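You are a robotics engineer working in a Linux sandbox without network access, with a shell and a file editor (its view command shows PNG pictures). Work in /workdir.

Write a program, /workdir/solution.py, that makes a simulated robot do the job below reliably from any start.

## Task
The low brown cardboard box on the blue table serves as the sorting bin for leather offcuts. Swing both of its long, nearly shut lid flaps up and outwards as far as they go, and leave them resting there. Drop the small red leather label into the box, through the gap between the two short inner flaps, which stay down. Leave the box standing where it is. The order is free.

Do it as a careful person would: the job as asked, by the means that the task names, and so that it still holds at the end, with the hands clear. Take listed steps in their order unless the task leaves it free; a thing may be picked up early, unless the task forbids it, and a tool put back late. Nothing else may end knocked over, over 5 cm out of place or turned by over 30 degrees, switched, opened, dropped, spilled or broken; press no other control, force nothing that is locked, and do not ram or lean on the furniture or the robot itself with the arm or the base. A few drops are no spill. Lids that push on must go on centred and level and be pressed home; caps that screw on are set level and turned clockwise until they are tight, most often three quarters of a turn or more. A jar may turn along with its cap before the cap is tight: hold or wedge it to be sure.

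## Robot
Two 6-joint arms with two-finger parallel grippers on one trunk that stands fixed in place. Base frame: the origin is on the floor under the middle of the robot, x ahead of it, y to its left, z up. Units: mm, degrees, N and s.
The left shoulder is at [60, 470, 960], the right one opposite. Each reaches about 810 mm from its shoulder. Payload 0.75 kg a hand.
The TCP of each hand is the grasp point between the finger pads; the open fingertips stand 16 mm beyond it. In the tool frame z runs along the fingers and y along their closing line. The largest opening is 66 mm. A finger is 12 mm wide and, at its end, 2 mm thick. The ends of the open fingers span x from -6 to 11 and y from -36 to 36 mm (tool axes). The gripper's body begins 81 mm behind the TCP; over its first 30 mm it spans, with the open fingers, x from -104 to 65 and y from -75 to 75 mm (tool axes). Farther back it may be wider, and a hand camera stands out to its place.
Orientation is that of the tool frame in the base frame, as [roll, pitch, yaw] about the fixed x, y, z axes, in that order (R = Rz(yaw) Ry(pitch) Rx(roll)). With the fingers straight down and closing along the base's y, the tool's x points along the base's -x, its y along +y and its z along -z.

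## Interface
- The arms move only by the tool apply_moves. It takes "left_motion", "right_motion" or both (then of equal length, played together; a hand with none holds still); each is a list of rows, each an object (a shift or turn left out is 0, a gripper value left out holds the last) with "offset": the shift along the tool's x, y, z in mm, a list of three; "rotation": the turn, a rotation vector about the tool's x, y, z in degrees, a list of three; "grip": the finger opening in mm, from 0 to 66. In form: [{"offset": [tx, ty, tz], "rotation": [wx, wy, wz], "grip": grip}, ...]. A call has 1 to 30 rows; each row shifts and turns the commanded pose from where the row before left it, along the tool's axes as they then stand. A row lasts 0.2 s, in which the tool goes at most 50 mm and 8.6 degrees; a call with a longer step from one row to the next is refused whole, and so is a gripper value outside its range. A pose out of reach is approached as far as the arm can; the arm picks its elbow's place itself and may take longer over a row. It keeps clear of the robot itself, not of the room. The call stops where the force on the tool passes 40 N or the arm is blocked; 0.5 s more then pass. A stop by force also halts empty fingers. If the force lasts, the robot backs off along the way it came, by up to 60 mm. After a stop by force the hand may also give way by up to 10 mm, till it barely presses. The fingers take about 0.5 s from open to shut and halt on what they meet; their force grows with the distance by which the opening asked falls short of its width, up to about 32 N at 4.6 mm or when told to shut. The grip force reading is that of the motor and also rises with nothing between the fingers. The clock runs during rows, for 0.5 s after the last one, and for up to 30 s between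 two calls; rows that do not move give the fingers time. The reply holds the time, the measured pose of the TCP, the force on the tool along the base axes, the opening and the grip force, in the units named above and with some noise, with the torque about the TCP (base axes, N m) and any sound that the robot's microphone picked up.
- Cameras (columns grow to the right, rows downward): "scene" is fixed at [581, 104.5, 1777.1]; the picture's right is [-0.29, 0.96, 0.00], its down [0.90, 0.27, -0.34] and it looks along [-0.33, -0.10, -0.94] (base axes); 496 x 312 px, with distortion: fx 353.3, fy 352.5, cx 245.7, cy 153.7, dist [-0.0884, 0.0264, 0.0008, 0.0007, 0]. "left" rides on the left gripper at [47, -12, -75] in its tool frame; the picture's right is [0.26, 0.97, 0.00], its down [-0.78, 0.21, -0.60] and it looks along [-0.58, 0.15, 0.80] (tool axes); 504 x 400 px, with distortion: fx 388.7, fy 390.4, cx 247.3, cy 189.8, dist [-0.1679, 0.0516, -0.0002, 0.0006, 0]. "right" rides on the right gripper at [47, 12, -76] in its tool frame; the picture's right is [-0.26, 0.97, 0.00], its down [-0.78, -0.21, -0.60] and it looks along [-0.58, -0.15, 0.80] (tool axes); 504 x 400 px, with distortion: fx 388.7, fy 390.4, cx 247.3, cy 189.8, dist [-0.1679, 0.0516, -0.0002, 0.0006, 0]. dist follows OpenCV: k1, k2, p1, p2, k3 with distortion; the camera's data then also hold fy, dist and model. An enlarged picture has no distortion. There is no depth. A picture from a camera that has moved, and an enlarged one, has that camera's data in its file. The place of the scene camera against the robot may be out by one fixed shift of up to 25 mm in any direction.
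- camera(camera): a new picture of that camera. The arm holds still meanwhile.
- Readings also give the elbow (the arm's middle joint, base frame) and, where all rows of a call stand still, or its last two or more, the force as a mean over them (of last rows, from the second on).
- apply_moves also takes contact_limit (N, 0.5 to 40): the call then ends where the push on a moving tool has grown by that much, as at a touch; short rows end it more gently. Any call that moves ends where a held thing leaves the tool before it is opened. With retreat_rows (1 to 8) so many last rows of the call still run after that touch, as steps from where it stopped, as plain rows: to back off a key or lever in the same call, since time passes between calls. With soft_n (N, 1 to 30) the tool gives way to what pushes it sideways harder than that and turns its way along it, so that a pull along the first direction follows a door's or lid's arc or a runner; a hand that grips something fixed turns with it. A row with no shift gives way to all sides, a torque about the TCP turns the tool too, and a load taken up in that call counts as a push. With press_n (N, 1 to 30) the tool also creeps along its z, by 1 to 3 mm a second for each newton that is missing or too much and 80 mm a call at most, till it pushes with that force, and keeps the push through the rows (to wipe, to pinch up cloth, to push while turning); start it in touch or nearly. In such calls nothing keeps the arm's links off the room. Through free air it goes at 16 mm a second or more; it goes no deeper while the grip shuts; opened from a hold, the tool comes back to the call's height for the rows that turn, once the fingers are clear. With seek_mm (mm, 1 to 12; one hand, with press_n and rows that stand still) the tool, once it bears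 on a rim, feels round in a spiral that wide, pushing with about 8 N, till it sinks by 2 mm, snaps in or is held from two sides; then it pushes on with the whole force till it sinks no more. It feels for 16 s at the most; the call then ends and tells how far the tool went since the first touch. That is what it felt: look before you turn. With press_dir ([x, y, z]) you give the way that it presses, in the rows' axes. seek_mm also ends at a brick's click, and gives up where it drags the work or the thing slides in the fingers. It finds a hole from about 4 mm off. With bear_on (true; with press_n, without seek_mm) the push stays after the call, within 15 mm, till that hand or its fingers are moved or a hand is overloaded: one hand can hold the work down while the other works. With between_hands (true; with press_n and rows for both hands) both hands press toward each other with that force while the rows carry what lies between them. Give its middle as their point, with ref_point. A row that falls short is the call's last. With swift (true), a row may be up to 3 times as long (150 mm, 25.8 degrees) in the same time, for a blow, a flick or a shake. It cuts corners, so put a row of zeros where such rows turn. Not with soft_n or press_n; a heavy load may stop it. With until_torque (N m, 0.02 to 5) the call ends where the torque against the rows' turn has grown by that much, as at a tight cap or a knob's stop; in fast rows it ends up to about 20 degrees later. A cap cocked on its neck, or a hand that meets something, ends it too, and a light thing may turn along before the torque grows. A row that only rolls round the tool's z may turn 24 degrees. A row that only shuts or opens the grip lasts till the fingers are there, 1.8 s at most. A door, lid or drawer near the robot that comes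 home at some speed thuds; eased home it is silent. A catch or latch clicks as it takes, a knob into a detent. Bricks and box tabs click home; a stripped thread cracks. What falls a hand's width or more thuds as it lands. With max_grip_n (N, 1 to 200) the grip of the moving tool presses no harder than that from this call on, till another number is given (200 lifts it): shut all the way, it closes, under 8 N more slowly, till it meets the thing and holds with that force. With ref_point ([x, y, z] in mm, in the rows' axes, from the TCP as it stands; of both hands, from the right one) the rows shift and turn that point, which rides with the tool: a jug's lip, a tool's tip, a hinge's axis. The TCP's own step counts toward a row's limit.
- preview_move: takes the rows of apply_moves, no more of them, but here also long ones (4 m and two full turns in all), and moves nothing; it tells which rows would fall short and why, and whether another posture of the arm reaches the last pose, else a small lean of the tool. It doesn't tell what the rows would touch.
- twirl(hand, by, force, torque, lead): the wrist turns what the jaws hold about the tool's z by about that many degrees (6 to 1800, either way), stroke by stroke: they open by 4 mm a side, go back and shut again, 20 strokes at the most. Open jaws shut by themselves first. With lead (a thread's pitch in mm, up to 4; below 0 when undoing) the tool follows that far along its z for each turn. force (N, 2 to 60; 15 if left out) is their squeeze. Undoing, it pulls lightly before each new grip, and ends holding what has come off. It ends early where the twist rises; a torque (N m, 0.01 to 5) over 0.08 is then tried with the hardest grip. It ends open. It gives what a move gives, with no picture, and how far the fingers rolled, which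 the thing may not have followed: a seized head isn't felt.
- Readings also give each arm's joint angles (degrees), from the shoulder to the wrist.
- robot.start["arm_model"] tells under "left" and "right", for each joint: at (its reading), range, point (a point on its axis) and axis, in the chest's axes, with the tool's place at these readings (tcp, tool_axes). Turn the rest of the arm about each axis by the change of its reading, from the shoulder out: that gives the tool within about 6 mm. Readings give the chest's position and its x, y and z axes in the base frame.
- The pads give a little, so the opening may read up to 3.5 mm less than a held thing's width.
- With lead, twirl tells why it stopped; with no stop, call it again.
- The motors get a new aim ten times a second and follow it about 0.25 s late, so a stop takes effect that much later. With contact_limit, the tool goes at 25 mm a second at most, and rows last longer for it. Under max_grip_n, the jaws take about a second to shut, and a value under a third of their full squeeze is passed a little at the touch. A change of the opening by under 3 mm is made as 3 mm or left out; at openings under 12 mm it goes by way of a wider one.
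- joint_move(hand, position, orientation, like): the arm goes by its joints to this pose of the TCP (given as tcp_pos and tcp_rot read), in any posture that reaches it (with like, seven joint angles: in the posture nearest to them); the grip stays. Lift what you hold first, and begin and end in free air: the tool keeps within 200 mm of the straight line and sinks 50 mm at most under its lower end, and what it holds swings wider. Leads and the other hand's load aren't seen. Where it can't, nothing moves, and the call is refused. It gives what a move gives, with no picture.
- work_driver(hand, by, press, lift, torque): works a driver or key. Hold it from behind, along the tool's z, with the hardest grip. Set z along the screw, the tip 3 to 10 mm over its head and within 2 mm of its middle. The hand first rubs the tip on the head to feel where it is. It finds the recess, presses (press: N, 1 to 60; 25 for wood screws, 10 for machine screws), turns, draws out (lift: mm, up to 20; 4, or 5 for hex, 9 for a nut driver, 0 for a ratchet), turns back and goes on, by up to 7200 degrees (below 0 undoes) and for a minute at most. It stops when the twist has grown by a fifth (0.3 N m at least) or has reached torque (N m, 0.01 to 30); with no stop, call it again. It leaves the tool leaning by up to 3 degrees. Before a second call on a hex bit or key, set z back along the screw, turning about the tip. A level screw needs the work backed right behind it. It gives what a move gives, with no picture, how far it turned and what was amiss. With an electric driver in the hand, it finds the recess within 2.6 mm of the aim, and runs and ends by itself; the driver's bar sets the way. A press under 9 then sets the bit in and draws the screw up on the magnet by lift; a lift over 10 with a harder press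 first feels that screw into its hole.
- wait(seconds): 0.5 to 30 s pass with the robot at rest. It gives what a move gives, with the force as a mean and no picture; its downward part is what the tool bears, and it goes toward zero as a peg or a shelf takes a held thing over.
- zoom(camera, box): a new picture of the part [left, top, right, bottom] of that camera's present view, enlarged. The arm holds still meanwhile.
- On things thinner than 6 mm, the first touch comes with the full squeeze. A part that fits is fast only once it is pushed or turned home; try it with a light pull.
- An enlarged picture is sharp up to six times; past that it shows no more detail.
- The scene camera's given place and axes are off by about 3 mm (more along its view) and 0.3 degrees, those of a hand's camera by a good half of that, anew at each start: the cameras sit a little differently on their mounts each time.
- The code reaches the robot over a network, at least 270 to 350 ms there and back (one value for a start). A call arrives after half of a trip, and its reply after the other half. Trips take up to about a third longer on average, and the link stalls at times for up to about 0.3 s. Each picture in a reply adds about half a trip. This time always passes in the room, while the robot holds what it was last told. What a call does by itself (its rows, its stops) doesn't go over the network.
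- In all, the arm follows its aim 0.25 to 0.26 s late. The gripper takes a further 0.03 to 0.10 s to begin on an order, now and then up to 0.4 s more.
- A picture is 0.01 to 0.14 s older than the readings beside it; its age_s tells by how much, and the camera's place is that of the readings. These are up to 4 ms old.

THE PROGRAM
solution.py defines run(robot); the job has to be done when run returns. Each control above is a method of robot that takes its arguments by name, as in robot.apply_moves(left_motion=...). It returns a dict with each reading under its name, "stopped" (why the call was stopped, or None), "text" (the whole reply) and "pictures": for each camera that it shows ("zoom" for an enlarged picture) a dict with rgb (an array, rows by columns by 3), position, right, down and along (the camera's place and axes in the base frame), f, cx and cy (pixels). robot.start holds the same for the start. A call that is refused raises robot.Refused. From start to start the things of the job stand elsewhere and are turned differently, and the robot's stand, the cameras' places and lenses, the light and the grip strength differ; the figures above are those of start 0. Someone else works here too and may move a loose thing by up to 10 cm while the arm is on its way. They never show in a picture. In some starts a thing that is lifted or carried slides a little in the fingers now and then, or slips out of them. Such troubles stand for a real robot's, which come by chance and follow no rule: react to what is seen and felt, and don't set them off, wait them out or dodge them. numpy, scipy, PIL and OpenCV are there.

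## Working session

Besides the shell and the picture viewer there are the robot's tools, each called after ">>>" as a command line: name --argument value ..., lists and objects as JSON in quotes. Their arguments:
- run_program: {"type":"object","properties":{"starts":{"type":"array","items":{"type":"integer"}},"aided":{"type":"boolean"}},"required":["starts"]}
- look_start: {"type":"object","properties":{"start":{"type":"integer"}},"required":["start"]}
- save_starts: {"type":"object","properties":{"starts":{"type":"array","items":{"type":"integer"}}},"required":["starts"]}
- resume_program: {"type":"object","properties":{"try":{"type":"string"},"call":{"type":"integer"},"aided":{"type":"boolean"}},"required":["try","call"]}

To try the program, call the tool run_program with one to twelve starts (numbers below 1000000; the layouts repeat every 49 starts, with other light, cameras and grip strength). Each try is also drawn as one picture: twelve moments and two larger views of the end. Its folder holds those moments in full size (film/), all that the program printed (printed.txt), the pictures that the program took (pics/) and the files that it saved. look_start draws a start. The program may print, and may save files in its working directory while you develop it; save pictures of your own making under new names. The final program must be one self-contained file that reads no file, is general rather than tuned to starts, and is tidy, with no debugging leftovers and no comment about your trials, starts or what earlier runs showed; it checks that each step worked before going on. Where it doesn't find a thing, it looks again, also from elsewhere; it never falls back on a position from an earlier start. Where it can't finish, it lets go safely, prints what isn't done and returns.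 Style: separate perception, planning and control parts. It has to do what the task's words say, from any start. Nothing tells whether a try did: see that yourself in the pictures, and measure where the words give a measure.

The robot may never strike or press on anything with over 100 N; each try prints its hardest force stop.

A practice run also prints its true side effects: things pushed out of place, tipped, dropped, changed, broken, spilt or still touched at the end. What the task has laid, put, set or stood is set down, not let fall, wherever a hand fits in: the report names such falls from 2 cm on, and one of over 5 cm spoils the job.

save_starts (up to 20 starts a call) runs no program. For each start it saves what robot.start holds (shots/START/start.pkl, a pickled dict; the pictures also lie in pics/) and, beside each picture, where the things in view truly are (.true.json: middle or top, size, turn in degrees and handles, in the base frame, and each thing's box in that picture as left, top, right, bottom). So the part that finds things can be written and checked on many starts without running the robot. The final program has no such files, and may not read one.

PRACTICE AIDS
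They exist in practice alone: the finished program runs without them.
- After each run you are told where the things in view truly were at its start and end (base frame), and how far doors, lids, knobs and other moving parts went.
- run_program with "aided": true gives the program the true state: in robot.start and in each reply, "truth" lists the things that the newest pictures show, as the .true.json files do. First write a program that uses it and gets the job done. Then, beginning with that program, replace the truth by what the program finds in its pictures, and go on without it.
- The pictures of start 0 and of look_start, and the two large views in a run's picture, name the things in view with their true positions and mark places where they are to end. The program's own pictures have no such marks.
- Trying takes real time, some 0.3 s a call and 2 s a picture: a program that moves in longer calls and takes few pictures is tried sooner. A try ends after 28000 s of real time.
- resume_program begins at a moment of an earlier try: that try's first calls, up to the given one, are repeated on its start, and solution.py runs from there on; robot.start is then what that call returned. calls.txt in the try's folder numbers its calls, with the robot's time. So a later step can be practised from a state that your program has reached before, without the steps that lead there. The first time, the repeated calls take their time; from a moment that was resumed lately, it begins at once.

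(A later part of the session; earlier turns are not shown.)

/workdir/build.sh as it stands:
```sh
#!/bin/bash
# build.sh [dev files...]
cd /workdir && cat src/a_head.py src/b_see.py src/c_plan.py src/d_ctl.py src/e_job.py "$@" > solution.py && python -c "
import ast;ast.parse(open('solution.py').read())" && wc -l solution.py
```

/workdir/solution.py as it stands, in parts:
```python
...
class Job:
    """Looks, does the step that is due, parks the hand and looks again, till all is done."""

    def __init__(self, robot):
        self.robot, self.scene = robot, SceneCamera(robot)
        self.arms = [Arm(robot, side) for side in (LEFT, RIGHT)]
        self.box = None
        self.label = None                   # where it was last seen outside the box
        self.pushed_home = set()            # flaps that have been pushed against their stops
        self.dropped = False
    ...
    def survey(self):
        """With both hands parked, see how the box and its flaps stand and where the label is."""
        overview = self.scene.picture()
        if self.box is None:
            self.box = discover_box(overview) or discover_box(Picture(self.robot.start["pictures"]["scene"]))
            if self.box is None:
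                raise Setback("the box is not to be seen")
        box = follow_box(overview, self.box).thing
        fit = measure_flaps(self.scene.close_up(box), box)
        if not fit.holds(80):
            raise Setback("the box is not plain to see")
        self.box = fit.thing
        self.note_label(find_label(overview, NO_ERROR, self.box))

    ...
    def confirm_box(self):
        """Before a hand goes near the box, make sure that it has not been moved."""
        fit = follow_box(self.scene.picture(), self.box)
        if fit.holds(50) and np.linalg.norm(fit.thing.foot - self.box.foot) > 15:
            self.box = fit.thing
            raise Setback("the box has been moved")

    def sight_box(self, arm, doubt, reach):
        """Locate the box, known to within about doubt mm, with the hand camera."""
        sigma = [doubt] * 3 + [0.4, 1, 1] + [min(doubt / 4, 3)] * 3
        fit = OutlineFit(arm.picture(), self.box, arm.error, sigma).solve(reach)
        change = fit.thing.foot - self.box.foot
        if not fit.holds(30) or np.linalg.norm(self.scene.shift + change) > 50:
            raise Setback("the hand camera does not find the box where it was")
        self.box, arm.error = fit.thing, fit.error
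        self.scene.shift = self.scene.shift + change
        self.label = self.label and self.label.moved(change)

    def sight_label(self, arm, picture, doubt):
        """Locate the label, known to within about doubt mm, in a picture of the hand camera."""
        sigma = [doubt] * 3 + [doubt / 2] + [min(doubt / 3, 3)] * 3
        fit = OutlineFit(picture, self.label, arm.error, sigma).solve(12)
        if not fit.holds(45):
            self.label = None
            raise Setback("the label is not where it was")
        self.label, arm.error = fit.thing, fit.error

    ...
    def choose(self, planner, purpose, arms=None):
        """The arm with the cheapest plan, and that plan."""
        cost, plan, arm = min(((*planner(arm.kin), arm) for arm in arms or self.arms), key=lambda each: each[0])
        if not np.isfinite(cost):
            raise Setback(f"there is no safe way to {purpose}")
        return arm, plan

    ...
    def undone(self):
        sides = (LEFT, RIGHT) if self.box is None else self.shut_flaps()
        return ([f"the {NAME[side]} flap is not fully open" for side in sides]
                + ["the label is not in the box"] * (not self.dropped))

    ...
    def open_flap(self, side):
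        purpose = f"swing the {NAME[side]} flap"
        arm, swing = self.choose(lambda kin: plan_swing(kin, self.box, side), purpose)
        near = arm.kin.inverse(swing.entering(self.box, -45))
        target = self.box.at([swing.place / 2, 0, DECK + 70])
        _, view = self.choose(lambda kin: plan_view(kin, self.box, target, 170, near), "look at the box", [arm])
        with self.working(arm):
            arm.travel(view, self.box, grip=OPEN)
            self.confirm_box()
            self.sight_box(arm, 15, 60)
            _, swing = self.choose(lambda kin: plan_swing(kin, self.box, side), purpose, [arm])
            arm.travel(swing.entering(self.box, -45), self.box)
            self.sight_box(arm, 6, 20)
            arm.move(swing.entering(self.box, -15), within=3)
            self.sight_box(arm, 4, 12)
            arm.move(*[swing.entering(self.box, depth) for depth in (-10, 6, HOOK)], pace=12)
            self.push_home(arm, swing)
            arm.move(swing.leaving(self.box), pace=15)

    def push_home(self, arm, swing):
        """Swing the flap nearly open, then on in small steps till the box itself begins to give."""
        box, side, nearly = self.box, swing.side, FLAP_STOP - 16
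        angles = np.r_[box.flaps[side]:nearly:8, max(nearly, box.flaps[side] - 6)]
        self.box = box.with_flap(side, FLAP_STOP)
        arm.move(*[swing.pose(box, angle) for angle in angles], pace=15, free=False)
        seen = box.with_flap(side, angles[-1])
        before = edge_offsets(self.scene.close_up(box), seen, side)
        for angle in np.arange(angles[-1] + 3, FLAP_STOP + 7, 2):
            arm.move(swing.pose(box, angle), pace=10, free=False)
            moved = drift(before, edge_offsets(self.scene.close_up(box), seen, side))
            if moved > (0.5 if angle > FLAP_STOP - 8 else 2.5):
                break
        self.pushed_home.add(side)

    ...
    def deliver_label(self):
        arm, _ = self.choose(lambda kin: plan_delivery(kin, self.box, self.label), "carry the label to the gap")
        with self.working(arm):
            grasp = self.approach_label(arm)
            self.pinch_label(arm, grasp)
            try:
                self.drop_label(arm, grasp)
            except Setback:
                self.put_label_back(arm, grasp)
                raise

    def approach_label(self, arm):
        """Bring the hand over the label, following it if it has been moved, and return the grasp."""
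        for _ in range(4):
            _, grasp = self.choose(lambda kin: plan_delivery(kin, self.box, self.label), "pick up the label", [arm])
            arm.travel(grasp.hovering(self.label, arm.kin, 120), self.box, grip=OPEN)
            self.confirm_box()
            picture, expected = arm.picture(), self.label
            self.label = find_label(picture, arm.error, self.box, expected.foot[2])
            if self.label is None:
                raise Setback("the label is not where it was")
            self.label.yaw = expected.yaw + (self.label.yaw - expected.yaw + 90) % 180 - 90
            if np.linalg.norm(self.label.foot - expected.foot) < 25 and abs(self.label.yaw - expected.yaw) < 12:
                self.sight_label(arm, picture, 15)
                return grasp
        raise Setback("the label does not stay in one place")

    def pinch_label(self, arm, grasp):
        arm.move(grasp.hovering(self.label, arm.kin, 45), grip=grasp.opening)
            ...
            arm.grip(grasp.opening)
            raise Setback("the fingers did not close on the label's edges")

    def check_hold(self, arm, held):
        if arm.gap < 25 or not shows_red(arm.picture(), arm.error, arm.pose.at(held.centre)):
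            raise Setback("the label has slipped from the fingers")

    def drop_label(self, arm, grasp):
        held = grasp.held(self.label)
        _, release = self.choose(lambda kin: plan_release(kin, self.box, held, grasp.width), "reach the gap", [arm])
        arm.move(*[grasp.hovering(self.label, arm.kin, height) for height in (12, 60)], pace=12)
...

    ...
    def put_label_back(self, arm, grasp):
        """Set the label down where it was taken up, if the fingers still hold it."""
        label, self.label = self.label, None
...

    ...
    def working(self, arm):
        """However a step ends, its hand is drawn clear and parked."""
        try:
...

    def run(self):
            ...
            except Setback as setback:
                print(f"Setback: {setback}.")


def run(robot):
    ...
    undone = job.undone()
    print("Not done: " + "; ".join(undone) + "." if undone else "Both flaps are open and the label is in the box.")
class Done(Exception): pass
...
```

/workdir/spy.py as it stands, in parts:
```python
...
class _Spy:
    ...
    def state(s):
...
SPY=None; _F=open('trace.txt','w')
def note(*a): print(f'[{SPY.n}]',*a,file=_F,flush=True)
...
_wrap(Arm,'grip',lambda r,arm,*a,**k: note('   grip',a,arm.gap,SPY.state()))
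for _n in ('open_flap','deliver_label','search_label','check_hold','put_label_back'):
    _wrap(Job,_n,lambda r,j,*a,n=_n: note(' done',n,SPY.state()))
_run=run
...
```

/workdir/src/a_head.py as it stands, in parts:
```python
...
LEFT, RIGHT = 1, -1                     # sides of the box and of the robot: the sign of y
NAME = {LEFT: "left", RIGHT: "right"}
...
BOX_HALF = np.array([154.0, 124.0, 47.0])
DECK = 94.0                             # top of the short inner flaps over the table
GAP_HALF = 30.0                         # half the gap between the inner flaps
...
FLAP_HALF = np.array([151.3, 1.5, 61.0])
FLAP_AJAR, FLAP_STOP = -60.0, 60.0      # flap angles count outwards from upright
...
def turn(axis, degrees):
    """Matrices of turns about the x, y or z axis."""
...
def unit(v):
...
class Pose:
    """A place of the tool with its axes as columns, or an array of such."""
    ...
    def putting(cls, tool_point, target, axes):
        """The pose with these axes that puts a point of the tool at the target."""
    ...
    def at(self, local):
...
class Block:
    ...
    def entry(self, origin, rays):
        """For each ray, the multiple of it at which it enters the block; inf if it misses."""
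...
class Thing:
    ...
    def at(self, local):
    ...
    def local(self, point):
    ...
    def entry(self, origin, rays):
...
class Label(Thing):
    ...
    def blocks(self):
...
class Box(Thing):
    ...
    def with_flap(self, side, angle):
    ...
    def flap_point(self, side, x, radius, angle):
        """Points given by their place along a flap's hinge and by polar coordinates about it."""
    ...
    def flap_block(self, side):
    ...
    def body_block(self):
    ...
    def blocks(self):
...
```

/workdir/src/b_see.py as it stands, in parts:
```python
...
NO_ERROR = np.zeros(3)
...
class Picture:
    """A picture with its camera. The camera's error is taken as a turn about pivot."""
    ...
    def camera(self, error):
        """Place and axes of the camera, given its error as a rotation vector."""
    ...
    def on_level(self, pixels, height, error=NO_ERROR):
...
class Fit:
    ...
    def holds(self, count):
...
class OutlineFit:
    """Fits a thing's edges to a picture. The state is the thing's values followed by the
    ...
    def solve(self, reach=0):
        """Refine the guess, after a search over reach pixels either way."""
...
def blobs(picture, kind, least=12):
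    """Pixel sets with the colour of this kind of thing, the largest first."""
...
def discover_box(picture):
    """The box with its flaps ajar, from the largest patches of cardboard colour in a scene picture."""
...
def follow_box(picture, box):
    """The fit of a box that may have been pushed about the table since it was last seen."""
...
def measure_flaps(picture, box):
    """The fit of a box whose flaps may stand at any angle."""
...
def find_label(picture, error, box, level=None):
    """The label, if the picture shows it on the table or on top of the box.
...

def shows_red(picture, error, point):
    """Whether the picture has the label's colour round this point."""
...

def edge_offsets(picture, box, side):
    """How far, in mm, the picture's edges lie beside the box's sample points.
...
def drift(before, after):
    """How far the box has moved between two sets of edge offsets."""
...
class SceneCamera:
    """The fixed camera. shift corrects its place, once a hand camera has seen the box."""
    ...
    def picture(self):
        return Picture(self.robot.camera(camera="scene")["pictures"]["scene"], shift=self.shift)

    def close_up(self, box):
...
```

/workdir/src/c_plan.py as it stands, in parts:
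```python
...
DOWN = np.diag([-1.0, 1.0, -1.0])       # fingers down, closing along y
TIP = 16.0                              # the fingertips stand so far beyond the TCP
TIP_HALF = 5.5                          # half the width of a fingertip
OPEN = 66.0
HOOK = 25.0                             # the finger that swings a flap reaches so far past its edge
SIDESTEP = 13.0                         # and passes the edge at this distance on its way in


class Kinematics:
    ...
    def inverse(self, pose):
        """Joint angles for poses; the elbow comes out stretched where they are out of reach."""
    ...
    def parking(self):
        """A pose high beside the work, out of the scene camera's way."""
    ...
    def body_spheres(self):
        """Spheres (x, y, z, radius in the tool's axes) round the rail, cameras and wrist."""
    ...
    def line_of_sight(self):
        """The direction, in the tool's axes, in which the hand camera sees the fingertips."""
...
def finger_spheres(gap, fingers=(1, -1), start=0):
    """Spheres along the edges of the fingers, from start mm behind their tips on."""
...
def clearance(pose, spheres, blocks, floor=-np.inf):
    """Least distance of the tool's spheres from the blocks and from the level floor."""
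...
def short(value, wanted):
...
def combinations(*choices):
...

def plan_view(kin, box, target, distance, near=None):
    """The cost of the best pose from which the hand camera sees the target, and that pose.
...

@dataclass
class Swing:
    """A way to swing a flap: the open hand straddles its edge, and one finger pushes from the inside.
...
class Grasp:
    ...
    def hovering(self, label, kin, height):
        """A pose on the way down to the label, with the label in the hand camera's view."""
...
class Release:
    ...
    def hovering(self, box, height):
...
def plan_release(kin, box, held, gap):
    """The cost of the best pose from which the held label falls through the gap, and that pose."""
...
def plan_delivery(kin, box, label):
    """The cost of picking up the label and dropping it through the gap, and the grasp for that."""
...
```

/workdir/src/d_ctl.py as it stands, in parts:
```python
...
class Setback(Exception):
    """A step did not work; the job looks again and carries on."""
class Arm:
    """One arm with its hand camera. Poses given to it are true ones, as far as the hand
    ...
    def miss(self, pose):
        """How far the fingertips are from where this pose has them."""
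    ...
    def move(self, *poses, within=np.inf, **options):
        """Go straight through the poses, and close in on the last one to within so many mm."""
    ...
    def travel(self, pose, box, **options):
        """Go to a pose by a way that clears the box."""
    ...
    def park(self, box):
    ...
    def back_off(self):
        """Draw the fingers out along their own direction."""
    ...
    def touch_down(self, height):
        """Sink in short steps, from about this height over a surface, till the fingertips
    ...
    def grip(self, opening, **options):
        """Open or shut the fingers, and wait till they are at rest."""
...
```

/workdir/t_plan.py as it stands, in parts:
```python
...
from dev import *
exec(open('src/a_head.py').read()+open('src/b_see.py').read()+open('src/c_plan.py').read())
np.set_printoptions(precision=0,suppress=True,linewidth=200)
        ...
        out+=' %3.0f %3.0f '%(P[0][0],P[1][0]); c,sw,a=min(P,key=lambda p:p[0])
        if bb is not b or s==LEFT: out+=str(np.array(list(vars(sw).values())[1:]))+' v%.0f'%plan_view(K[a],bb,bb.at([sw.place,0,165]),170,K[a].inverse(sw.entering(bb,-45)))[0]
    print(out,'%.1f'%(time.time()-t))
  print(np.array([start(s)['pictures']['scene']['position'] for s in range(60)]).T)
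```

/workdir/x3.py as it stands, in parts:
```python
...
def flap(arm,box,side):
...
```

```bash
cd /workdir && python - <<'EOF'
c=open('src/c_plan.py').read()
c=c.replace('''HOOK = 25.0                             # the finger that swings a flap reaches so far past its edge
SIDESTEP = 13.0                         # and passes the edge at this distance on its way in
''','')
i,j=c.index('def plan_view'),c.index('@dataclass\nclass Grasp:')
c=c[:i]+'''def plan_view(kin, box, target, distance, way=(0, 0, -1), near=None):
    """The cost of the best pose from which the hand camera sees the target, and that pose.
    It looks about the given way, in the box's frame, and in a posture near the given joint angles."""
    lean, pitch, roll = combinations(np.arange(-60, 61, 10), np.arange(-40, 71, 10), np.arange(0, 360, 15))
    axes = turn("x", lean) @ turn("y", -pitch) @ DOWN @ turn("z", roll)
    pose = Pose.putting([0, 0, TIP] + distance * kin.line_of_sight(), target, axes)
    joints, sight = kin.inverse(pose), axes @ kin.line_of_sight()
    spheres = np.vstack([kin.body_spheres(), finger_spheres(OPEN)])
    margin, room = kin.margin(joints), clearance(pose, spheres, box.blocks(), box.foot[2] + 90)
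    askew = np.degrees(np.arccos(np.clip(sight @ box.axes @ unit(np.array(way, float)), -1, 1)))
    cost = short(margin, 15) ** 2 / 10 + short(room, 70) / 2 + 40 * np.isfinite(box.entry(target, -sight))
    cost += askew if near is None else askew / 4 + np.linalg.norm(joints - near, axis=1) / 5
    cost[(margin < 3) | (room < 45)] = np.inf
    best = np.argmin(cost)
    return cost[best], pose[best]


@dataclass
class Swing:
    """A way to swing a flap: the open hand straddles its edge, and one finger pushes from the inside.
    The hand leans towards the flap's side and pitches forwards; both change along the swing."""
    side: int
    place: float            # along the hinge
    first_lean: float
    first_pitch: float
    last_lean: float
    last_pitch: float

    @staticmethod
    def hook(angle):
        """How far the fingertip reaches past the edge. It is drawn back while the flap lies flat,
        so that the finger's friction lifts the edge instead of shoving the box."""
        return np.interp(angle, [FLAP_AJAR, -15], [38, 23])

    def pose(self, box, angle, depth, aside):
        """The pose with the fingertip depth mm past the edge of the flap at this angle, and aside mm off it."""
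        share = np.clip((angle - FLAP_AJAR) / (FLAP_STOP - FLAP_AJAR), 0, 1)
        lean = self.first_lean + share * (self.last_lean - self.first_lean)
        pitch = self.first_pitch + share * (self.last_pitch - self.first_pitch)
        way_in = box.axes @ turn("x", -self.side * np.maximum(angle, -lean))
        tip = box.flap_point(self.side, self.place, 2 * FLAP_HALF[2], angle) + way_in @ [0, -self.side * aside, -depth]
        axes = box.axes @ turn("x", self.side * lean) @ turn("y", -pitch) @ DOWN
        return Pose.putting(np.array([TIP_HALF / 2, -self.side * OPEN / 2, TIP]), tip, axes)

    def approaching(self, box, distance):
        return self.pose(box, box.flaps[self.side], -distance, 14)

    def entering(self, box):
        """Poses on the way in; the finger closes up to the flap once its tip is past the edge."""
        angle = box.flaps[self.side]
        return [self.pose(box, angle, depth, aside) for depth, aside in ((4, 14), (16, 8), (self.hook(angle), 5))]

    def pushing(self, box, angle):
        return self.pose(box, angle, self.hook(angle), 0)

    def leaving(self, box):
        """The pose in which the hand is clear of the open flap."""
        return self.pose(box, FLAP_STOP, 15, 40)


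def plan_swing(kin, box, side):
    """The cost of the best way for this arm to swing a flap, and that way."""
    options = combinations((-40, -65, -90, -115), (5, 12, 20, 28, 35), (0, 12, 25, 37, 50),
                           (-30, -10, 10, 25, 40, 52, 64), (0, 15, 30, 45))
    swing, start = Swing(side, *options), box.flaps[side]
    steps = [(pose, start) for pose in [swing.approaching(box, 45), *swing.entering(box)]]
    steps += [(swing.pushing(box, a), a) for a in np.linspace(min(start, FLAP_STOP - 20), FLAP_STOP + 4, 8)]
    steps += [(swing.leaving(box), FLAP_STOP)]
    idle = np.vstack([kin.body_spheres(), finger_spheres(OPEN, (side,))])
    joints = np.array([kin.inverse(pose) for pose, _ in steps])
    margin = kin.margin(joints).min(axis=0)
    room = np.min([clearance(pose, idle, box.with_flap(side, a).blocks()) for pose, a in steps], axis=0)
    slit = np.min([clearance(pose, finger_spheres(OPEN, (-side,)), [box.body_block(), box.flap_block(-side)])
                   for pose, _ in steps[:5]], axis=0)
    twist = np.abs(np.diff(joints, axis=0)).max(axis=(0, 2))
    cost = (short(margin, 20) ** 2 / 10 + short(room, 22) + 2 * short(slit, 8) + twist / 5
            + np.abs(swing.first_lean - 22) / 3 + swing.first_pitch / 4 + np.abs(swing.place + 40) / 12
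            + np.abs(swing.last_lean - 20) / 15 + swing.last_pitch / 15)
    cost[(margin < 3) | (room < 8) | (slit < -2)] = np.inf
    best = np.argmin(cost)
    return cost[best], Swing(side, *options[:, best])


'''+c[j:]
open('src/c_plan.py','w').write(c)
t=open('t_plan.py').read()
t=t.replace("170,K[a].inverse(sw.entering(bb,-45)))[0]","170,near=K[a].inverse(sw.approaching(bb,45)))[0]+' s%.0f'%min(clearance(p,finger_spheres(OPEN,(-s,)),[bb.flap_block(-s)]) for p in sw.entering(bb))").replace("  print(np.array([start(s)","  #")
open('t_plan.py','w').write(t)
EOF
python t_plan.py
```

```text
 0 [456.   3.] | L  29 inf [-115.   20.   37.   25.    0.] v18 s4 | R  12  38 [-65.  28.   0.  52.  30.] v12 s115 | R  20  46  2.4
 5 [500.  45.] | L  30 inf [-115.   20.   37.   25.    0.] v17 s4 | R  16  27 [-90.  28.   0.  64.  15.] v12 s115 | R  24  40  2.3
 8 [557. 100.] | L  29 inf [-115.   20.   37.   25.    0.] v18 s4 | R  12 inf [-65.  35.   0.  64.  15.] v13 s109 | R  22 inf  2.4
 9 [520. -19.] | L  41  34 [-115.   20.   12.   64.   45.] v13 s2 | R inf  23 [-90.  28.  50.  10.   0.] v21 s106 | R inf  32  2.6
14 [520.   9.] | L  37  61 [-115.   12.   37.   10.    0.] v17 s7 | R  25  25 [-90.  20.  50.  10.   0.] v20 s111 | R  39  39  2.8
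21 [461.  88.] | L  22 inf [-90.  12.   0.  25.   0.] v12 s8 | R   7 inf [-40.  28.   0.  64.   0.] v12 s115 | R  14 inf  2.6
27 [551.  69.] | L  37 inf [-115.   12.   37.   25.    0.] v17 s7 | R  20  39 [-115.   35.    0.   64.   15.] v13 s109 | R  35  45  2.6
35 [520. -14.] | L  39  35 [-115.   20.   12.   64.   45.] v13 s2 | R inf  23 [-90.  28.  50.  10.   0.] v21 s106 | R inf  35  2.5
44 [531. -19.] | L  37 inf [-115.   12.   37.   10.    0.] v18 s7 | R  24  28 [-115.   28.   12.   64.   45.] v13 s114 | R  38  41  2.4
45 [570.   4.] | L  40 inf [-115.   20.   50.   10.    0.] v20 s1 | R inf  30 [-115.   20.   50.   10.    0.] v21 s116 | R inf  44  2.5
48 [570.  16.] | L  39 inf [-115.   20.   50.   10.    0.] v20 s1 | R  46  38 [-115.   12.   50.   10.    0.] v20 s118 | R  65  45  2.5
37 [ 470. -154.] | L inf  12 [-40.  20.   0.  52.   0.] v12 s5 | R inf   8 [-40.  20.  12.  25.   0.] v14 s120 | R inf  18  2.5
20 [ 520. -168.] | L inf  13 [-40.  20.   0.  64.   0.] v12 s5 | R inf   9 [-40.  20.  12.  25.   0.] v14 s120 | R inf  21  2.4
23 [520. -44.] | L  46  24 [-115.   20.    0.   52.   45.] v11 s5 | R inf  20 [-90.  20.  37.  25.   0.] v18 s115 | R inf  30  2.4
24 [520. -24.] | L  44  31 [-115.   20.    0.   64.   45.] v11 s5 | R inf  22 [-115.   20.   37.   25.    0.] v17 s117 | R inf  30  2.4
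 6 [512. -45.] | L  37  37 [-115.   28.    0.   64.   30.] v12 s0 | R  24  24 [-90.  20.  50.  10.   0.] v20 s111 | R  38  37  2.5
```

```bash
cd /workdir && sed -i 's/\[FLAP_AJAR, -15\], \[38, 23\]/[FLAP_AJAR, -20], [32, 21]/; s/((4, 14), (16, 8), (self.hook(angle), 5))/((4, 14), (15, 8), (self.hook(angle), 4))/' src/c_plan.py && python t_plan.py | head -12 && python - <<'EOF'
b=open('src/b_see.py').read()
b=b.replace('''def shows_red(picture''','''def shows_label_inside(picture, error, box):
    """Whether a patch of the label's colour shows through the gap between the inner flaps."""
    for pixels in blobs(picture, Label, 150):
        x, y, _ = box.local(picture.on_level(pixels, box.foot[2] + DECK, error)).T
        if np.mean((np.abs(x) < GAP_HALF + 3) & (np.abs(y) < BOX_HALF[1])) > 0.9:
            return True
    return False


def shows_red(picture''')
open('src/b_see.py','w').write(b)
EOF
cat > src/e_job.py <<'EOF'
# ============================================================================
# The job
# ============================================================================

GRIP_FORCE = 10.0
MOST_STEPS = 14


class Job:
    """Looks, does the step that is due, parks the hand and looks again, till all is done."""

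    def __init__(self, robot):
        self.robot, self.scene = robot, SceneCamera(robot)
        self.arms = [Arm(robot, side) for side in (LEFT, RIGHT)]
        self.box = None
        self.pushed_home = set()            # flaps that have been pushed against their stops
        self.label = None                   # where it was last seen outside the box
        self.label_inside = False           # it has been seen lying in the box
        self.searched = False               # for the label, in vain, since anything last changed

    # ---- looking ----

    def survey(self):
        """With both hands parked, see how the box and its flaps stand and where the label is."""
        overview = self.scene.picture()
        if self.box is None:
            self.box = discover_box(overview) or discover_box(Picture(self.robot.start["pictures"]["scene"]))
            if self.box is None:
                raise Setback("the box is not to be seen")
        box = follow_box(overview, self.box).thing
        fit = measure_flaps(self.scene.close_up(box), box)
        if not fit.holds(80):
            raise Setback("the box is not plain to see")
        self.box = fit.thing
        if not self.label_inside:
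            self.label = find_label(overview, NO_ERROR, self.box) or self.label

    def confirm_box(self):
        """Before a hand goes near the box, make sure that it has not been moved."""
        fit = follow_box(self.scene.picture(), self.box)
        if fit.holds(50) and np.linalg.norm(fit.thing.foot - self.box.foot) > 15:
            self.box = fit.thing
            raise Setback("the box has been moved")

    def sight_box(self, arm, picture, doubt):
        """Locate the box, known to within about doubt mm, in a picture of the hand camera."""
        sigma = [doubt] * 3 + [0.4, 1, 1] + [min(doubt / 4, 3)] * 3
        fit = OutlineFit(picture, self.box, arm.error, sigma).solve(4 * doubt)
        change = fit.thing.foot - self.box.foot
        if not fit.holds(30) or np.linalg.norm(self.scene.shift + change) > 50:
            raise Setback("the hand camera does not find the box where it was")
        self.box, arm.error = fit.thing, fit.error
        self.scene.shift = self.scene.shift + change
        self.label = self.label and self.label.moved(change)

    def glance(self, arm, doubt):
        """A picture from a place that may show too little of the box to locate it better."""
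        picture = arm.picture()
        with suppress(Setback):
            self.sight_box(arm, picture, doubt)
        return picture

    def sight_label(self, arm, picture, doubt):
        """Locate the label, known to within about doubt mm, in a picture of the hand camera."""
        sigma = [doubt] * 3 + [doubt / 2] + [min(doubt / 3, 3)] * 3
        fit = OutlineFit(picture, self.label, arm.error, sigma).solve(12)
        if not fit.holds(45):
            self.label = None
            raise Setback("the label is not where it was")
        self.label, arm.error = fit.thing, fit.error

    def look_for_label(self, arm):
        """Whether the hand camera sees the label from where it is, in the box or outside."""
        picture = self.glance(arm, 10)
        self.label = find_label(picture, arm.error, self.box)
        self.label_inside = self.label is None and shows_label_inside(picture, arm.error, self.box)
        return self.label_inside or self.label is not None

    def search_label(self):
        """Look into the gap from several sides, then all round the box."""
        uncovered = 60 * sum(side for side in (LEFT, RIGHT) if self.box.flaps[side] > 0)
        views = [([0, uncovered, DECK + 5], 120, (slope, 0, -1)) for slope in (0, 0.6, -0.6, 1.2, -1.2)]
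        views += [([x, y, 5], 260, (0, slope, -1)) for x, y, slope in (
            (0, -280, 0), (0, -165, 0.8), (-220, -150, 0), (220, -150, 0), (0, 200, -0.8),
            (-220, 100, 0), (220, 100, 0), (0, -420, 0))]
        self.searched = True
        for spot, distance, way in views:
            with suppress(Setback):
                arm, view = self.choose(lambda kin: plan_view(kin, self.box, self.box.at(spot), distance, way), "look")
                with self.working(arm):
                    arm.travel(view, self.box, grip=OPEN)
                    if self.look_for_label(arm):
                        return

    # ---- deciding ----

    def choose(self, planner, purpose, arms=None):
        """The arm with the cheapest plan, and that plan."""
        cost, plan, arm = min(((*planner(arm.kin), arm) for arm in arms or self.arms), key=lambda each: each[0])
        if not np.isfinite(cost):
            raise Setback(f"there is no safe way to {purpose}")
        return arm, plan

    def shut_flaps(self):
        return [side for side in (LEFT, RIGHT) if side not in self.pushed_home or self.box.flaps[side] < FLAP_STOP - 10]

    def next_step(self):
        """The step that is due, if any. An open flap overhangs the table,
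        so the label may have to go in before the flap on its side is opened."""
        sides = self.shut_flaps()
        if self.label is None:
            if not self.label_inside and not self.searched:
                return self.search_label
            return partial(self.open_flap, sides[0]) if sides else None
        sides.sort(key=lambda side: side * self.box.local(self.label.foot)[1])
        if len(sides) == 2 or (sides and self.delivery_cost(self.box.with_flap(sides[0], FLAP_STOP))
                               <= self.delivery_cost(self.box)):
            return partial(self.open_flap, sides[0])
        return self.deliver_label

    def delivery_cost(self, box):
        return min(plan_delivery(arm.kin, box, self.label)[0] for arm in self.arms)

    # ---- the flaps ----

    def open_flap(self, side):
        purpose = f"swing the {NAME[side]} flap"
        arm, swing = self.choose(lambda kin: plan_swing(kin, self.box, side), purpose)
        near = arm.kin.inverse(swing.approaching(self.box, 45))
        target = self.box.at([swing.place / 2, 0, DECK + 70])
        _, view = self.choose(lambda kin: plan_view(kin, self.box, target, 170, near=near), "look at the box", [arm])
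        with self.working(arm):
            arm.travel(view, self.box, grip=OPEN)
            self.confirm_box()
            self.sight_box(arm, arm.picture(), 15)
            _, swing = self.choose(lambda kin: plan_swing(kin, self.box, side), purpose, [arm])
            arm.travel(swing.approaching(self.box, 45), self.box)
            self.sight_box(arm, arm.picture(), 6)
            arm.move(swing.approaching(self.box, 15), within=3)
            self.sight_box(arm, arm.picture(), 4)
            arm.move(swing.approaching(self.box, 10), *swing.entering(self.box), pace=12)
            self.push_home(arm, swing)
            arm.move(swing.leaving(self.box), pace=15)

    def push_home(self, arm, swing):
        """Swing the flap nearly open, then on in small steps till the box itself begins to give."""
        box, side, nearly = self.box, swing.side, FLAP_STOP - 16
        angles = np.r_[box.flaps[side]:nearly:8, max(nearly, box.flaps[side] - 6)]
        self.box, self.searched = box.with_flap(side, FLAP_STOP), False
        arm.move(*[swing.pushing(box, angle) for angle in angles], pace=15, free=False)
        seen = box.with_flap(side, angles[-1])
        before = edge_offsets(self.scene.close_up(box), seen, side)
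        for angle in np.arange(angles[-1] + 4, FLAP_STOP + 9, 2):
            arm.move(swing.pushing(box, angle), pace=10, free=False)
            moved = drift(before, edge_offsets(self.scene.close_up(box), seen, side))
            if moved > (0.5 if angle > FLAP_STOP - 8 else 2.5):
                break
        self.pushed_home.add(side)

    # ---- the label ----

    def deliver_label(self):
        arm, _ = self.choose(lambda kin: plan_delivery(kin, self.box, self.label), "carry the label to the gap")
        self.searched = False
        with self.working(arm):
            grasp = self.approach_label(arm)
            self.pinch_label(arm, grasp)
            origin, self.label = self.label, None
            try:
                self.drop_label(arm, grasp, origin)
            except Setback:
                self.put_label_back(arm, grasp, origin)
                raise
            self.look_for_label(arm)

    def approach_label(self, arm):
        """Bring the hand over the label, following it if it has been moved, and return the grasp."""
        for _ in range(4):
            _, grasp = self.choose(lambda kin: plan_delivery(kin, self.box, self.label), "pick up the label", [arm])
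            arm.travel(grasp.hovering(self.label, arm.kin, 120), self.box, grip=OPEN)
            self.confirm_box()
            picture, expected = arm.picture(), self.label
            self.label = find_label(picture, arm.error, self.box, expected.foot[2])
            if self.label is None:
                raise Setback("the label is not where it was")
            self.label.yaw = expected.yaw + (self.label.yaw - expected.yaw + 90) % 180 - 90
            if np.linalg.norm(self.label.foot - expected.foot) < 25 and abs(self.label.yaw - expected.yaw) < 12:
                self.sight_label(arm, picture, 15)
                return grasp
        raise Setback("the label does not stay in one place")

    def pinch_label(self, arm, grasp):
        arm.move(grasp.hovering(self.label, arm.kin, 45), grip=grasp.opening)
        self.sight_label(arm, arm.picture(), 6)
        arm.move(grasp.hovering(self.label, arm.kin, 16), pace=15)
        self.sight_label(arm, arm.picture(), 4)
        arm.move(grasp.hovering(self.label, arm.kin, 12), within=2.5, pace=10)
        arm.touch_down(arm.pose.position[2] - grasp.pose(self.label).position[2])
        arm.grip(0, max_grip_n=GRIP_FORCE)
        if abs(arm.gap - grasp.width) > 6:
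            arm.grip(grasp.opening)
            raise Setback("the fingers did not close on the label's edges")

    def drop_label(self, arm, grasp, origin):
        held = grasp.held(origin)
        _, release = self.choose(lambda kin: plan_release(kin, self.box, held, grasp.width), "reach the gap", [arm])
        arm.move(*[grasp.hovering(origin, arm.kin, height) for height in (12, 60)], pace=12)
        self.check_hold(arm, arm.picture(), held)
        arm.travel(release.hovering(self.box, 70), self.box, pace=22)
        self.confirm_box()
        self.glance(arm, 8)
        arm.move(release.pose(self.box), within=5, pace=15)
        self.check_hold(arm, self.glance(arm, 4), held)
        if arm.miss(release.pose(self.box)) > 6:
            arm.move(release.pose(self.box), within=5, pace=10)
        arm.grip(min(grasp.width + 12, OPEN))
        arm.move(release.hovering(self.box, 70), pace=20)

    @staticmethod
    def check_hold(arm, picture, held):
        if arm.gap < 25 or not shows_red(picture, arm.error, arm.pose.at(held.centre)):
            raise Setback("the label has slipped from the fingers")

    def put_label_back(self, arm, grasp, origin):
        """Set the label down where it was taken up, if the fingers still hold it."""
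        if abs(arm.gap - grasp.width) < 6:
            arm.back_off()
            arm.travel(grasp.hovering(origin, arm.kin, 60), self.box, pace=22)
            arm.move(*[grasp.hovering(origin, arm.kin, height) for height in (16, 12)], pace=12)
            arm.touch_down(12)
            arm.grip(grasp.opening)
            self.label = origin

    # ---- the whole ----

    @contextmanager
    def working(self, arm):
        """However a step ends, its hand is drawn clear and parked."""
        try:
            yield
        except Setback:
            with suppress(Setback):
                arm.back_off()
            raise
        finally:
            arm.park(self.box)

    def run(self):
        for arm in self.arms:
            arm.move(arm.kin.parking())
        for remaining in range(MOST_STEPS, -1, -1):
            try:
                self.survey()
                step = self.next_step()
                if step is None or not remaining:
                    break
                step()
            except Setback as setback:
                print(f"Setback: {setback}.")

    def undone(self):
        sides = (LEFT, RIGHT) if self.box is None else self.shut_flaps()
        return ([f"the {NAME[side]} flap is not fully open" for side in sides]
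                + ["the label has not been seen in the box"] * (not self.label_inside))


def run(robot):
    job = Job(robot)
    job.run()
    undone = job.undone()
    print("Not done: " + "; ".join(undone) + "." if undone else "Both flaps are open and the label is in the box.")
EOF
python - <<'EOF'
s=open('spy.py').read()
s=s.replace("'check_hold','put_label_back'","'look_for_label','put_label_back'").replace("note(' done',n,SPY.state())","note(' done',n,r,SPY.state())")
open('spy.py','w').write(s)
EOF
cat > rep.py <<'EOF'
# short report from the traces of a run prefix
import sys,glob,re
for d in sorted(sum([glob.glob('runs/%s*'%a) for a in sys.argv[1:]],[])):
    try: T=open(d+'/trace.txt').read().split('\n')
    except Exception: continue
    print('==',d)
    last=''
    for i,l in enumerate(T):
        l=re.sub(r' +',' ',l).replace('[ ','[').replace('. ',' ').replace('.]',']')
        if 'plan swing' in l or 'plan pick' in l or 'plan reach' in l:
            k=l.split('plan ')[1]
            if k!=last: print('  ',k.replace('swing the ','').replace(' the label',''))
            last=k
        elif '!!' in l and not any(n in l for n in ('deliver_label','open_flap')): print('  ',l[:230])
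        elif '!!' in l and '!!' not in T[i-1]: print('  ',l[:230])
        elif 'drift' in l and not any('drift' in x for x in T[i+1:i+2]): print('     ',l.split(' lab')[0])
        elif 'grip (0' in l: print('     ',l.split('||')[0])
        elif 'done look_for' in l: print('     ',l.split('||')[0],l.split(' lab ')[-1] if '||' in l else '')
        elif 'sound' in l: print('     ',l[:120])
EOF
./build.sh spy.py
```

```text
 0 [456.   3.] | L  22 inf [-115.   12.   12.   25.    0.] v13 s9 | R  12  33 [-90.  20.   0.  52.  30.] v11 s125 | R  12  41  2.7
 5 [500.  45.] | L  28 inf [-115.   20.   37.   25.    0.] v17 s4 | R  16  24 [-90.  28.   0.  64.  15.] v12 s118 | R  16  38  3.0
 8 [557. 100.] | L  23 inf [-115.   12.   12.   25.    0.] v14 s9 | R  13 inf [-90.  28.   0.  64.  15.] v13 s118 | R  14 inf  2.8
 9 [520. -19.] | L  38  24 [-115.   20.   12.   64.   45.] v13 s7 | R inf  21 [-90.  20.  50.  10.   0.] v20 s111 | R inf  29  2.4
14 [520.   9.] | L  31 inf [-115.   12.   37.   10.    0.] v17 s7 | R  24  22 [-90.  20.  50.  10.   0.] v20 s111 | R  30  33  2.6
21 [461.  88.] | L  12 inf [-65.  20.  12.  25.   0.] v14 s7 | R   6 inf [-40.  20.   0.  64.   0.] v11 s125 | R   6 inf  2.6
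27 [551.  69.] | L  31 inf [-115.   12.   37.   25.    0.] v17 s7 | R  20  34 [-115.   28.    0.   64.   30.] v12 s118 | R  26  40  2.8
35 [520. -14.] | L  37  26 [-115.   20.   12.   64.   45.] v13 s7 | R inf  21 [-90.  20.  50.  10.   0.] v20 s111 | R inf  31  2.8
44 [531. -19.] | L  31 inf [-115.   12.   37.   10.    0.] v18 s7 | R  25  25 [-115.   20.   50.   25.    0.] v20 s116 | R  32  39  3.0
45 [570.   4.] | L  37 inf [-115.   20.   50.   10.    0.] v20 s1 | R inf  28 [-115.   20.   50.   10.    0.] v21 s116 | R inf  39  3.1
48 [570.  16.] | L  34 inf [-115.   12.   37.   10.    0.] v18 s7 | R inf  33 [-115.   12.   50.   10.    0.] v20 s121 | R inf  40  2.6
37 [ 470. -154.] | L inf   4 [-40.  20.   0.  52.   0.] v12 s8 | R inf   7 [-40.  20.  12.  25.   0.] v14 s123 | R inf  10  2.8
1322 solution.py
```

>>> run_program --starts '[49,57,94,97]' --aided true

```text
start 49: the program ran to its end; ended at 233 s after 104 calls; force stops 0; side effects: none; picture: runs/013_start49/film.png
truly, at the start (base frame, mm): cardboard box front flap middle [442.0, -65.0, 947.0], turned to -60.3 degrees (shut -90.0, open 60.0); cardboard box back flap middle [470.0, 71.0, 947.0], turned to -60.3 degrees (shut -90.0, open 60.0); red leather label middle [451.0, -197.0, 821.0], turned -38.0 degrees; cardboard box middle [456.0, 3.0, 866.0], turned -12.0 degrees; cardboard box left flap middle [367.0, 22.0, 912.0], turned to -90.0 degrees (shut -90.0, open 60.0); cardboard box right flap middle [545.0, -16.0, 912.0], turned to -90.0 degrees (shut -90.0, open 60.0)
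truly, at the end (base frame, mm): cardboard box front flap middle [442.0, -65.0, 947.0], turned to -60.3 degrees (shut -90.0, open 60.0); cardboard box back flap middle [470.0, 71.0, 947.0], turned to -60.3 degrees (shut -90.0, open 60.0); red leather label middle [451.0, -197.0, 821.0], turned -38.0 degrees; cardboard box middle [456.0, 3.0, 866.0], turned -12.0 degrees
truly, parts that move: cardboard box front flap turns from -90 (shut) to 60 (open) degrees: -60.3 at the start, -60.3 to -60.3 on the way, -60.3 at the end; cardboard box back flap turns from -90 (shut) to 60 (open) degrees: -60.3 at the start, -60.3 to -60.3 on the way, -60.3 at the end; cardboard box left flap turns from -90 (shut) to 60 (open) degrees: -90 at the start, -90 to -90 on the way, -90 at the end; cardboard box right flap turns from -90 (shut) to 60 (open) degrees: -90 at the start, -90 to -90 on the way, -90 at the end
Setback: the hand camera does not find the box where it was.
Setback: the hand camera does not find the box where it was.
Setback: the hand camera does not find the box where it was.
Setback: the hand camera does not find the box where it was.
Setback: the hand camera does not find the box where it was.
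Setback: the hand camera does not find the box where it was.
Setback: the hand camera does not find the box where it was.
Setback: the hand camera does not find the box where it was.
Setback: the hand camera does not find the box where it was.
Setback: the hand camera does not find the box where it was.
Setback: the hand camera does not find the box where it was.
Setback: the hand camera does not find the box where it was.
Setback: the hand camera does not find the box where it was.
Setback: the hand camera does not find the box where it was.
Not done: the left flap is not fully open; the right flap is not fully open; the label has not been seen in the box.

start 57: the program ran to its end; ended at 198 s after 122 calls; force stops 0; side effects: none; picture: runs/013_start57/film.png
truly, at the start (base frame, mm): cardboard box front flap middle [557.0, 31.0, 947.0], turned to -60.3 degrees (shut -90.0, open 60.0); cardboard box back flap middle [557.0, 169.0, 947.0], turned to -60.3 degrees (shut -90.0, open 60.0); red leather label middle [526.0, -247.0, 821.0], turned -66.0 degrees; cardboard box middle [557.0, 100.0, 866.0], turned 0.0 degrees; cardboard box left flap middle [466.0, 100.0, 912.0], turned to -90.0 degrees (shut -90.0, open 60.0); cardboard box right flap middle [648.0, 100.0, 912.0], turned to -90.0 degrees (shut -90.0, open 60.0)
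truly, at the end (base frame, mm): cardboard box front flap middle [555.0, -75.0, 947.0], turned to 60.0 degrees (shut -90.0, open 60.0); cardboard box back flap middle [554.0, 274.0, 947.0], turned to 60.0 degrees (shut -90.0, open 60.0); red leather label middle [587.0, 83.0, 827.0], turned 12.0 degrees; cardboard box middle [555.0, 99.0, 866.0], turned 0.0 degrees
truly, parts that move: cardboard box front flap turns from -90 (shut) to 60 (open) degrees: -60.3 at the start, -60.6 to 60 on the way, 60 at the end; cardboard box back flap turns from -90 (shut) to 60 (open) degrees: -60.3 at the start, -60.3 to 60 on the way, 60 at the end; cardboard box left flap turns from -90 (shut) to 60 (open) degrees: -90 at the start, -90 to -90 on the way, -90 at the end; cardboard box right flap turns from -90 (shut) to 60 (open) degrees: -90 at the start, -90 to -90 on the way, -90 at the end; silver binder clip arm turns from 0 (shut) to 30 (open) degrees: -0 at the start, -0 to -0 on the way, -0 at the end; shavings box slides from 0 (shut) to 40 (open) mm: 0 at the start, 0 to 0 on the way, 0 at the end; sharpener crank turns from 0 (shut) to 360 (open) degrees: 0 at the start, 0 to 0 on the way, 0 at the end; black binder clip arm turns from 0 (shut) to 30 (open) degrees: -0 at the start, -0 to -0 on the way, -0 at the end
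Setback: the label is not where it was.
Setback: the right arm stopped early: stopped in row 7 (right hand): the held thing left the tool; the commanded pose is now the measured one.
Both flaps are open and the label is in the box.

start 94: the program ran to its end; ended at 184 s after 130 calls; force stops 0; side effects: none; picture: runs/013_start94/film.png
truly, at the start (base frame, mm): cardboard box front flap middle [570.0, -66.0, 947.0], turned to -60.3 degrees (shut -90.0, open 60.0); cardboard box back flap middle [570.0, 73.0, 947.0], turned to -60.3 degrees (shut -90.0, open 60.0); red leather label middle [563.0, -252.0, 821.0], turned 84.0 degrees; cardboard box middle [570.0, 4.0, 866.0], turned 0.0 degrees; cardboard box left flap middle [479.0, 4.0, 912.0], turned to -90.0 degrees (shut -90.0, open 60.0)
truly, at the end (base frame, mm): cardboard box front flap middle [568.0, -171.0, 947.0], turned to 60.0 degrees (shut -90.0, open 60.0); cardboard box back flap middle [569.0, 178.0, 947.0], turned to 60.0 degrees (shut -90.0, open 60.0); red leather label middle [581.0, 6.0, 827.0], turned 86.0 degrees; cardboard box middle [568.0, 3.0, 866.0], turned 0.0 degrees
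truly, parts that move: cardboard box front flap turns from -90 (shut) to 60 (open) degrees: -60.3 at the start, -60.7 to 60 on the way, 60 at the end; cardboard box back flap turns from -90 (shut) to 60 (open) degrees: -60.3 at the start, -60.3 to 60 on the way, 60 at the end; cardboard box left flap turns from -90 (shut) to 60 (open) degrees: -90 at the start, -90 to -90 on the way, -90 at the end; cardboard box right flap turns from -90 (shut) to 60 (open) degrees: -90 at the start, -90 to -90 on the way, -90 at the end; sharpener crank turns from 0 (shut) to 360 (open) degrees: 0 at the start, 0 to 0 on the way, 0 at the end; shavings box slides from 0 (shut) to 40 (open) mm: 0 at the start, 0 to 0 on the way, 0 at the end; silver binder clip arm turns from 0 (shut) to 30 (open) degrees: -0 at the start, -0 to -0 on the way, -0 at the end
Setback: the right arm stopped early: stopped in row 10 (right hand): the held thing left the tool; the commanded pose is now the measured one.
Both flaps are open and the label is in the box.

start 97: the program ran to its end; ended at 215 s after 128 calls; force stops 0; side effects: none; picture: runs/013_start97/film.png
truly, at the start (base frame, mm): cardboard box front flap middle [570.0, -54.0, 947.0], turned to -60.3 degrees (shut -90.0, open 60.0); cardboard box back flap middle [570.0, 85.0, 947.0], turned to -60.3 degrees (shut -90.0, open 60.0); red leather label middle [561.0, -166.0, 821.0], turned -124.0 degrees; cardboard box middle [570.0, 16.0, 866.0], turned 0.0 degrees; cardboard box left flap middle [479.0, 16.0, 912.0], turned to -90.0 degrees (shut -90.0, open 60.0)
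truly, at the end (base frame, mm): cardboard box front flap middle [569.0, -159.0, 947.0], turned to 60.0 degrees (shut -90.0, open 60.0); cardboard box back flap middle [569.0, 190.0, 947.0], turned to 60.0 degrees (shut -90.0, open 60.0); red leather label middle [563.0, 53.0, 827.0], turned 21.0 degrees; cardboard box middle [569.0, 15.0, 866.0], turned 0.0 degrees
truly, parts that move: cardboard box front flap turns from -90 (shut) to 60 (open) degrees: -60.3 at the start, -60.5 to 60 on the way, 60 at the end; cardboard box back flap turns from -90 (shut) to 60 (open) degrees: -60.3 at the start, -60.3 to 60 on the way, 60 at the end; cardboard box left flap turns from -90 (shut) to 60 (open) degrees: -90 at the start, -90 to -90 on the way, -90 at the end; cardboard box right flap turns from -90 (shut) to 60 (open) degrees: -90 at the start, -90 to -90 on the way, -90 at the end; shavings box slides from 0 (shut) to 40 (open) mm: 0 at the start, 0 to 0 on the way, 0 at the end; sharpener crank turns from 0 (shut) to 360 (open) degrees: 0 at the start, 0 to 0 on the way, 0 at the end; silver binder clip arm turns from 0 (shut) to 30 (open) degrees: -0 at the start, -0 to -0 on the way, -0 at the end; black binder clip arm turns from 0 (shut) to 30 (open) degrees: -0 at the start, -0 to -0 on the way, -0 at the end
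Setback: the label is not where it was.
Setback: the right arm stopped early: stopped in row 14 (right hand): the held thing left the tool; the commanded pose is now the measured one.
Both flaps are open and the label is in the box.
```

```bash
cd /workdir; python rep.py 013
```

```text
== runs/013_start49
   left flap left [1 -115 12 12 25 0]
   [11] !! open_flap the hand camera does not find the box where it was || box [456 3 866] -12.0 t0 L -60.3 R -60.3 lab [451 -197 821] -38.0 t0
   [18] !! open_flap the hand camera does not find the box where it was || box [456 3 866] -12.0 t0 L -60.3 R -60.3 lab [451 -197 821] -38.0 t0
   [25] !! open_flap the hand camera does not find the box where it was || box [456 3 866] -12.0 t0 L -60.3 R -60.3 lab [451 -197 821] -38.0 t0
   [32] !! open_flap the hand camera does not find the box where it was || box [456 3 866] -12.0 t0 L -60.3 R -60.3 lab [451 -197 821] -38.0 t0
   [39] !! open_flap the hand camera does not find the box where it was || box [456 3 866] -12.0 t0 L -60.3 R -60.3 lab [451 -197 821] -38.0 t0
   [46] !! open_flap the hand camera does not find the box where it was || box [456 3 866] -12.0 t0 L -60.3 R -60.3 lab [451 -197 821] -38.0 t0
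   [53] !! open_flap the hand camera does not find the box where it was || box [456 3 866] -12.0 t0 L -60.3 R -60.3 lab [451 -197 821] -38.0 t0
   [60] !! open_flap the hand camera does not find the box where it was || box [456 3 866] -12.0 t0 L -60.3 R -60.3 lab [451 -197 821] -38.0 t0
   [67] !! open_flap the hand camera does not find the box where it was || box [456 3 866] -12.0 t0 L -60.3 R -60.3 lab [451 -197 821] -38.0 t0
   [74] !! open_flap the hand camera does not find the box where it was || box [456 3 866] -12.0 t0 L -60.3 R -60.3 lab [451 -197 821] -38.0 t0
   [81] !! open_flap the hand camera does not find the box where it was || box [456 3 866] -12.0 t0 L -60.3 R -60.3 lab [451 -197 821] -38.0 t0
   [88] !! open_flap the hand camera does not find the box where it was || box [456 3 866] -12.0 t0 L -60.3 R -60.3 lab [451 -197 821] -38.0 t0
   [95] !! open_flap the hand camera does not find the box where it was || box [456 3 866] -12.0 t0 L -60.3 R -60.3 lab [451 -197 821] -38.0 t0
   [102] !! open_flap the hand camera does not find the box where it was || box [456 3 866] -12.0 t0 L -60.3 R -60.3 lab [451 -197 821] -38.0 t0
== runs/013_start57
   left flap left [1 -65 12 25 25 0]
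   left flap left [1 -115 12 12 25 0]
      [26] drift 1.58 160 || box [557 101 867] 0.0 t1 L 60.0 R -60.5
   right flap left [-1 -65 28 0 52 30]
   right flap left [-1 -65 35 0 64 15]
      [52] drift 1.48 148 || box [556 100 866] 0.0 t0 L 60.0 R 60.0
   pick up right [180 0]
   [67] !! deliver_label the label is not where it was || box [555 99 866] 0.0 t0 L 60.0 R 60.0 lab [564 -177 821] -66.0 t0
   pick up right [90 35]
      [85] grip (0,) 53.4 
   reach the gap right [0 -40 118]
   [87] !! move the right arm stopped early: stopped in row 7 (right hand): the held thing left the tool; the commanded pose is now the measured one || box [555 99 866] 0.0 t0 L 60.0 R 60.0 lab [537 -185 821] -65.0 t0
   [89] !! deliver_label the right arm stopped early: stopped in row 7 (right hand): the held thing left the tool; the commanded pose is now the measured one || box [555 99 866] 0.0 t0 L 60.0 R 60.0 lab [537 -185 821] -65.0 t0
   pick up right [180 35]
      [108] grip (0,) 35.4 
   reach the gap right [0 -40 118]
      [118] done look_for_label True  [587 83 827] 12.0 t0
== runs/013_start94
   left flap left [1 -115 20 50 10 0]
   left flap left [1 -115 12 50 10 0]
      [38] drift 0.32 133 || box [569 5 866] 0.0 t0 L 60.0 R -60.7
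   pick up right [0 0]
      [58] grip (0,) 35.5 
   reach the gap right [0 40 154]
   [64] !! deliver_label the right arm stopped early: stopped in row 10 (right hand): the held thing left the tool; the commanded pose is now the measured one || box [569 5 866] 0.0 t0 L 60.0 R -60.7 lab [563 -276 821] 86.0 t0
   right flap right [-1 -115 20 50 10 0]
   right flap right [-1 -115 12 50 10 0]
      [96] drift 1.03 161 || box [569 4 868] 0.0 t1 L 60.0 R 60.0
   pick up right [180 -20]
      [117] grip (0,) 35.3 
   reach the gap right [0 0 118]
      [127] done look_for_label True  [581 6 827] 86.0 t0
== runs/013_start97
   left flap left [1 -115 12 37 10 0]
      [27] drift 1.67 163 || box [570 17 867] 0.0 t1 L 60.0 R -60.5
   pick up right [0 20]
   [38] !! deliver_label the label is not where it was || box [570 17 866] 0.0 t0 L 60.0 R -60.5 lab [501 -199 821] -124.0 t0
   pick up right [180 -5]
      [57] grip (0,) 35.4 
   reach the gap right [0 80 154]
   [63] !! deliver_label the right arm stopped early: stopped in row 14 (right hand): the held thing left the tool; the commanded pose is now the measured one || box [570 17 866] 0.0 t0 L 60.0 R -60.5 lab [535 -169 821] -91.0 t0
   pick up right [0 20]
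      [80] grip (0,) 35.2 
   reach the gap right [0 80 154]
      [91] done look_for_label False  [564 55 827] 21.0 t0
      [96] done look_for_label True  [564 55 827] 21.0 t0
   right flap right [-1 -115 12 50 10 0]
      [124] drift 1.75 153 || box [570 16 868] 0.0 t1 L 60.0 R 60.0
```

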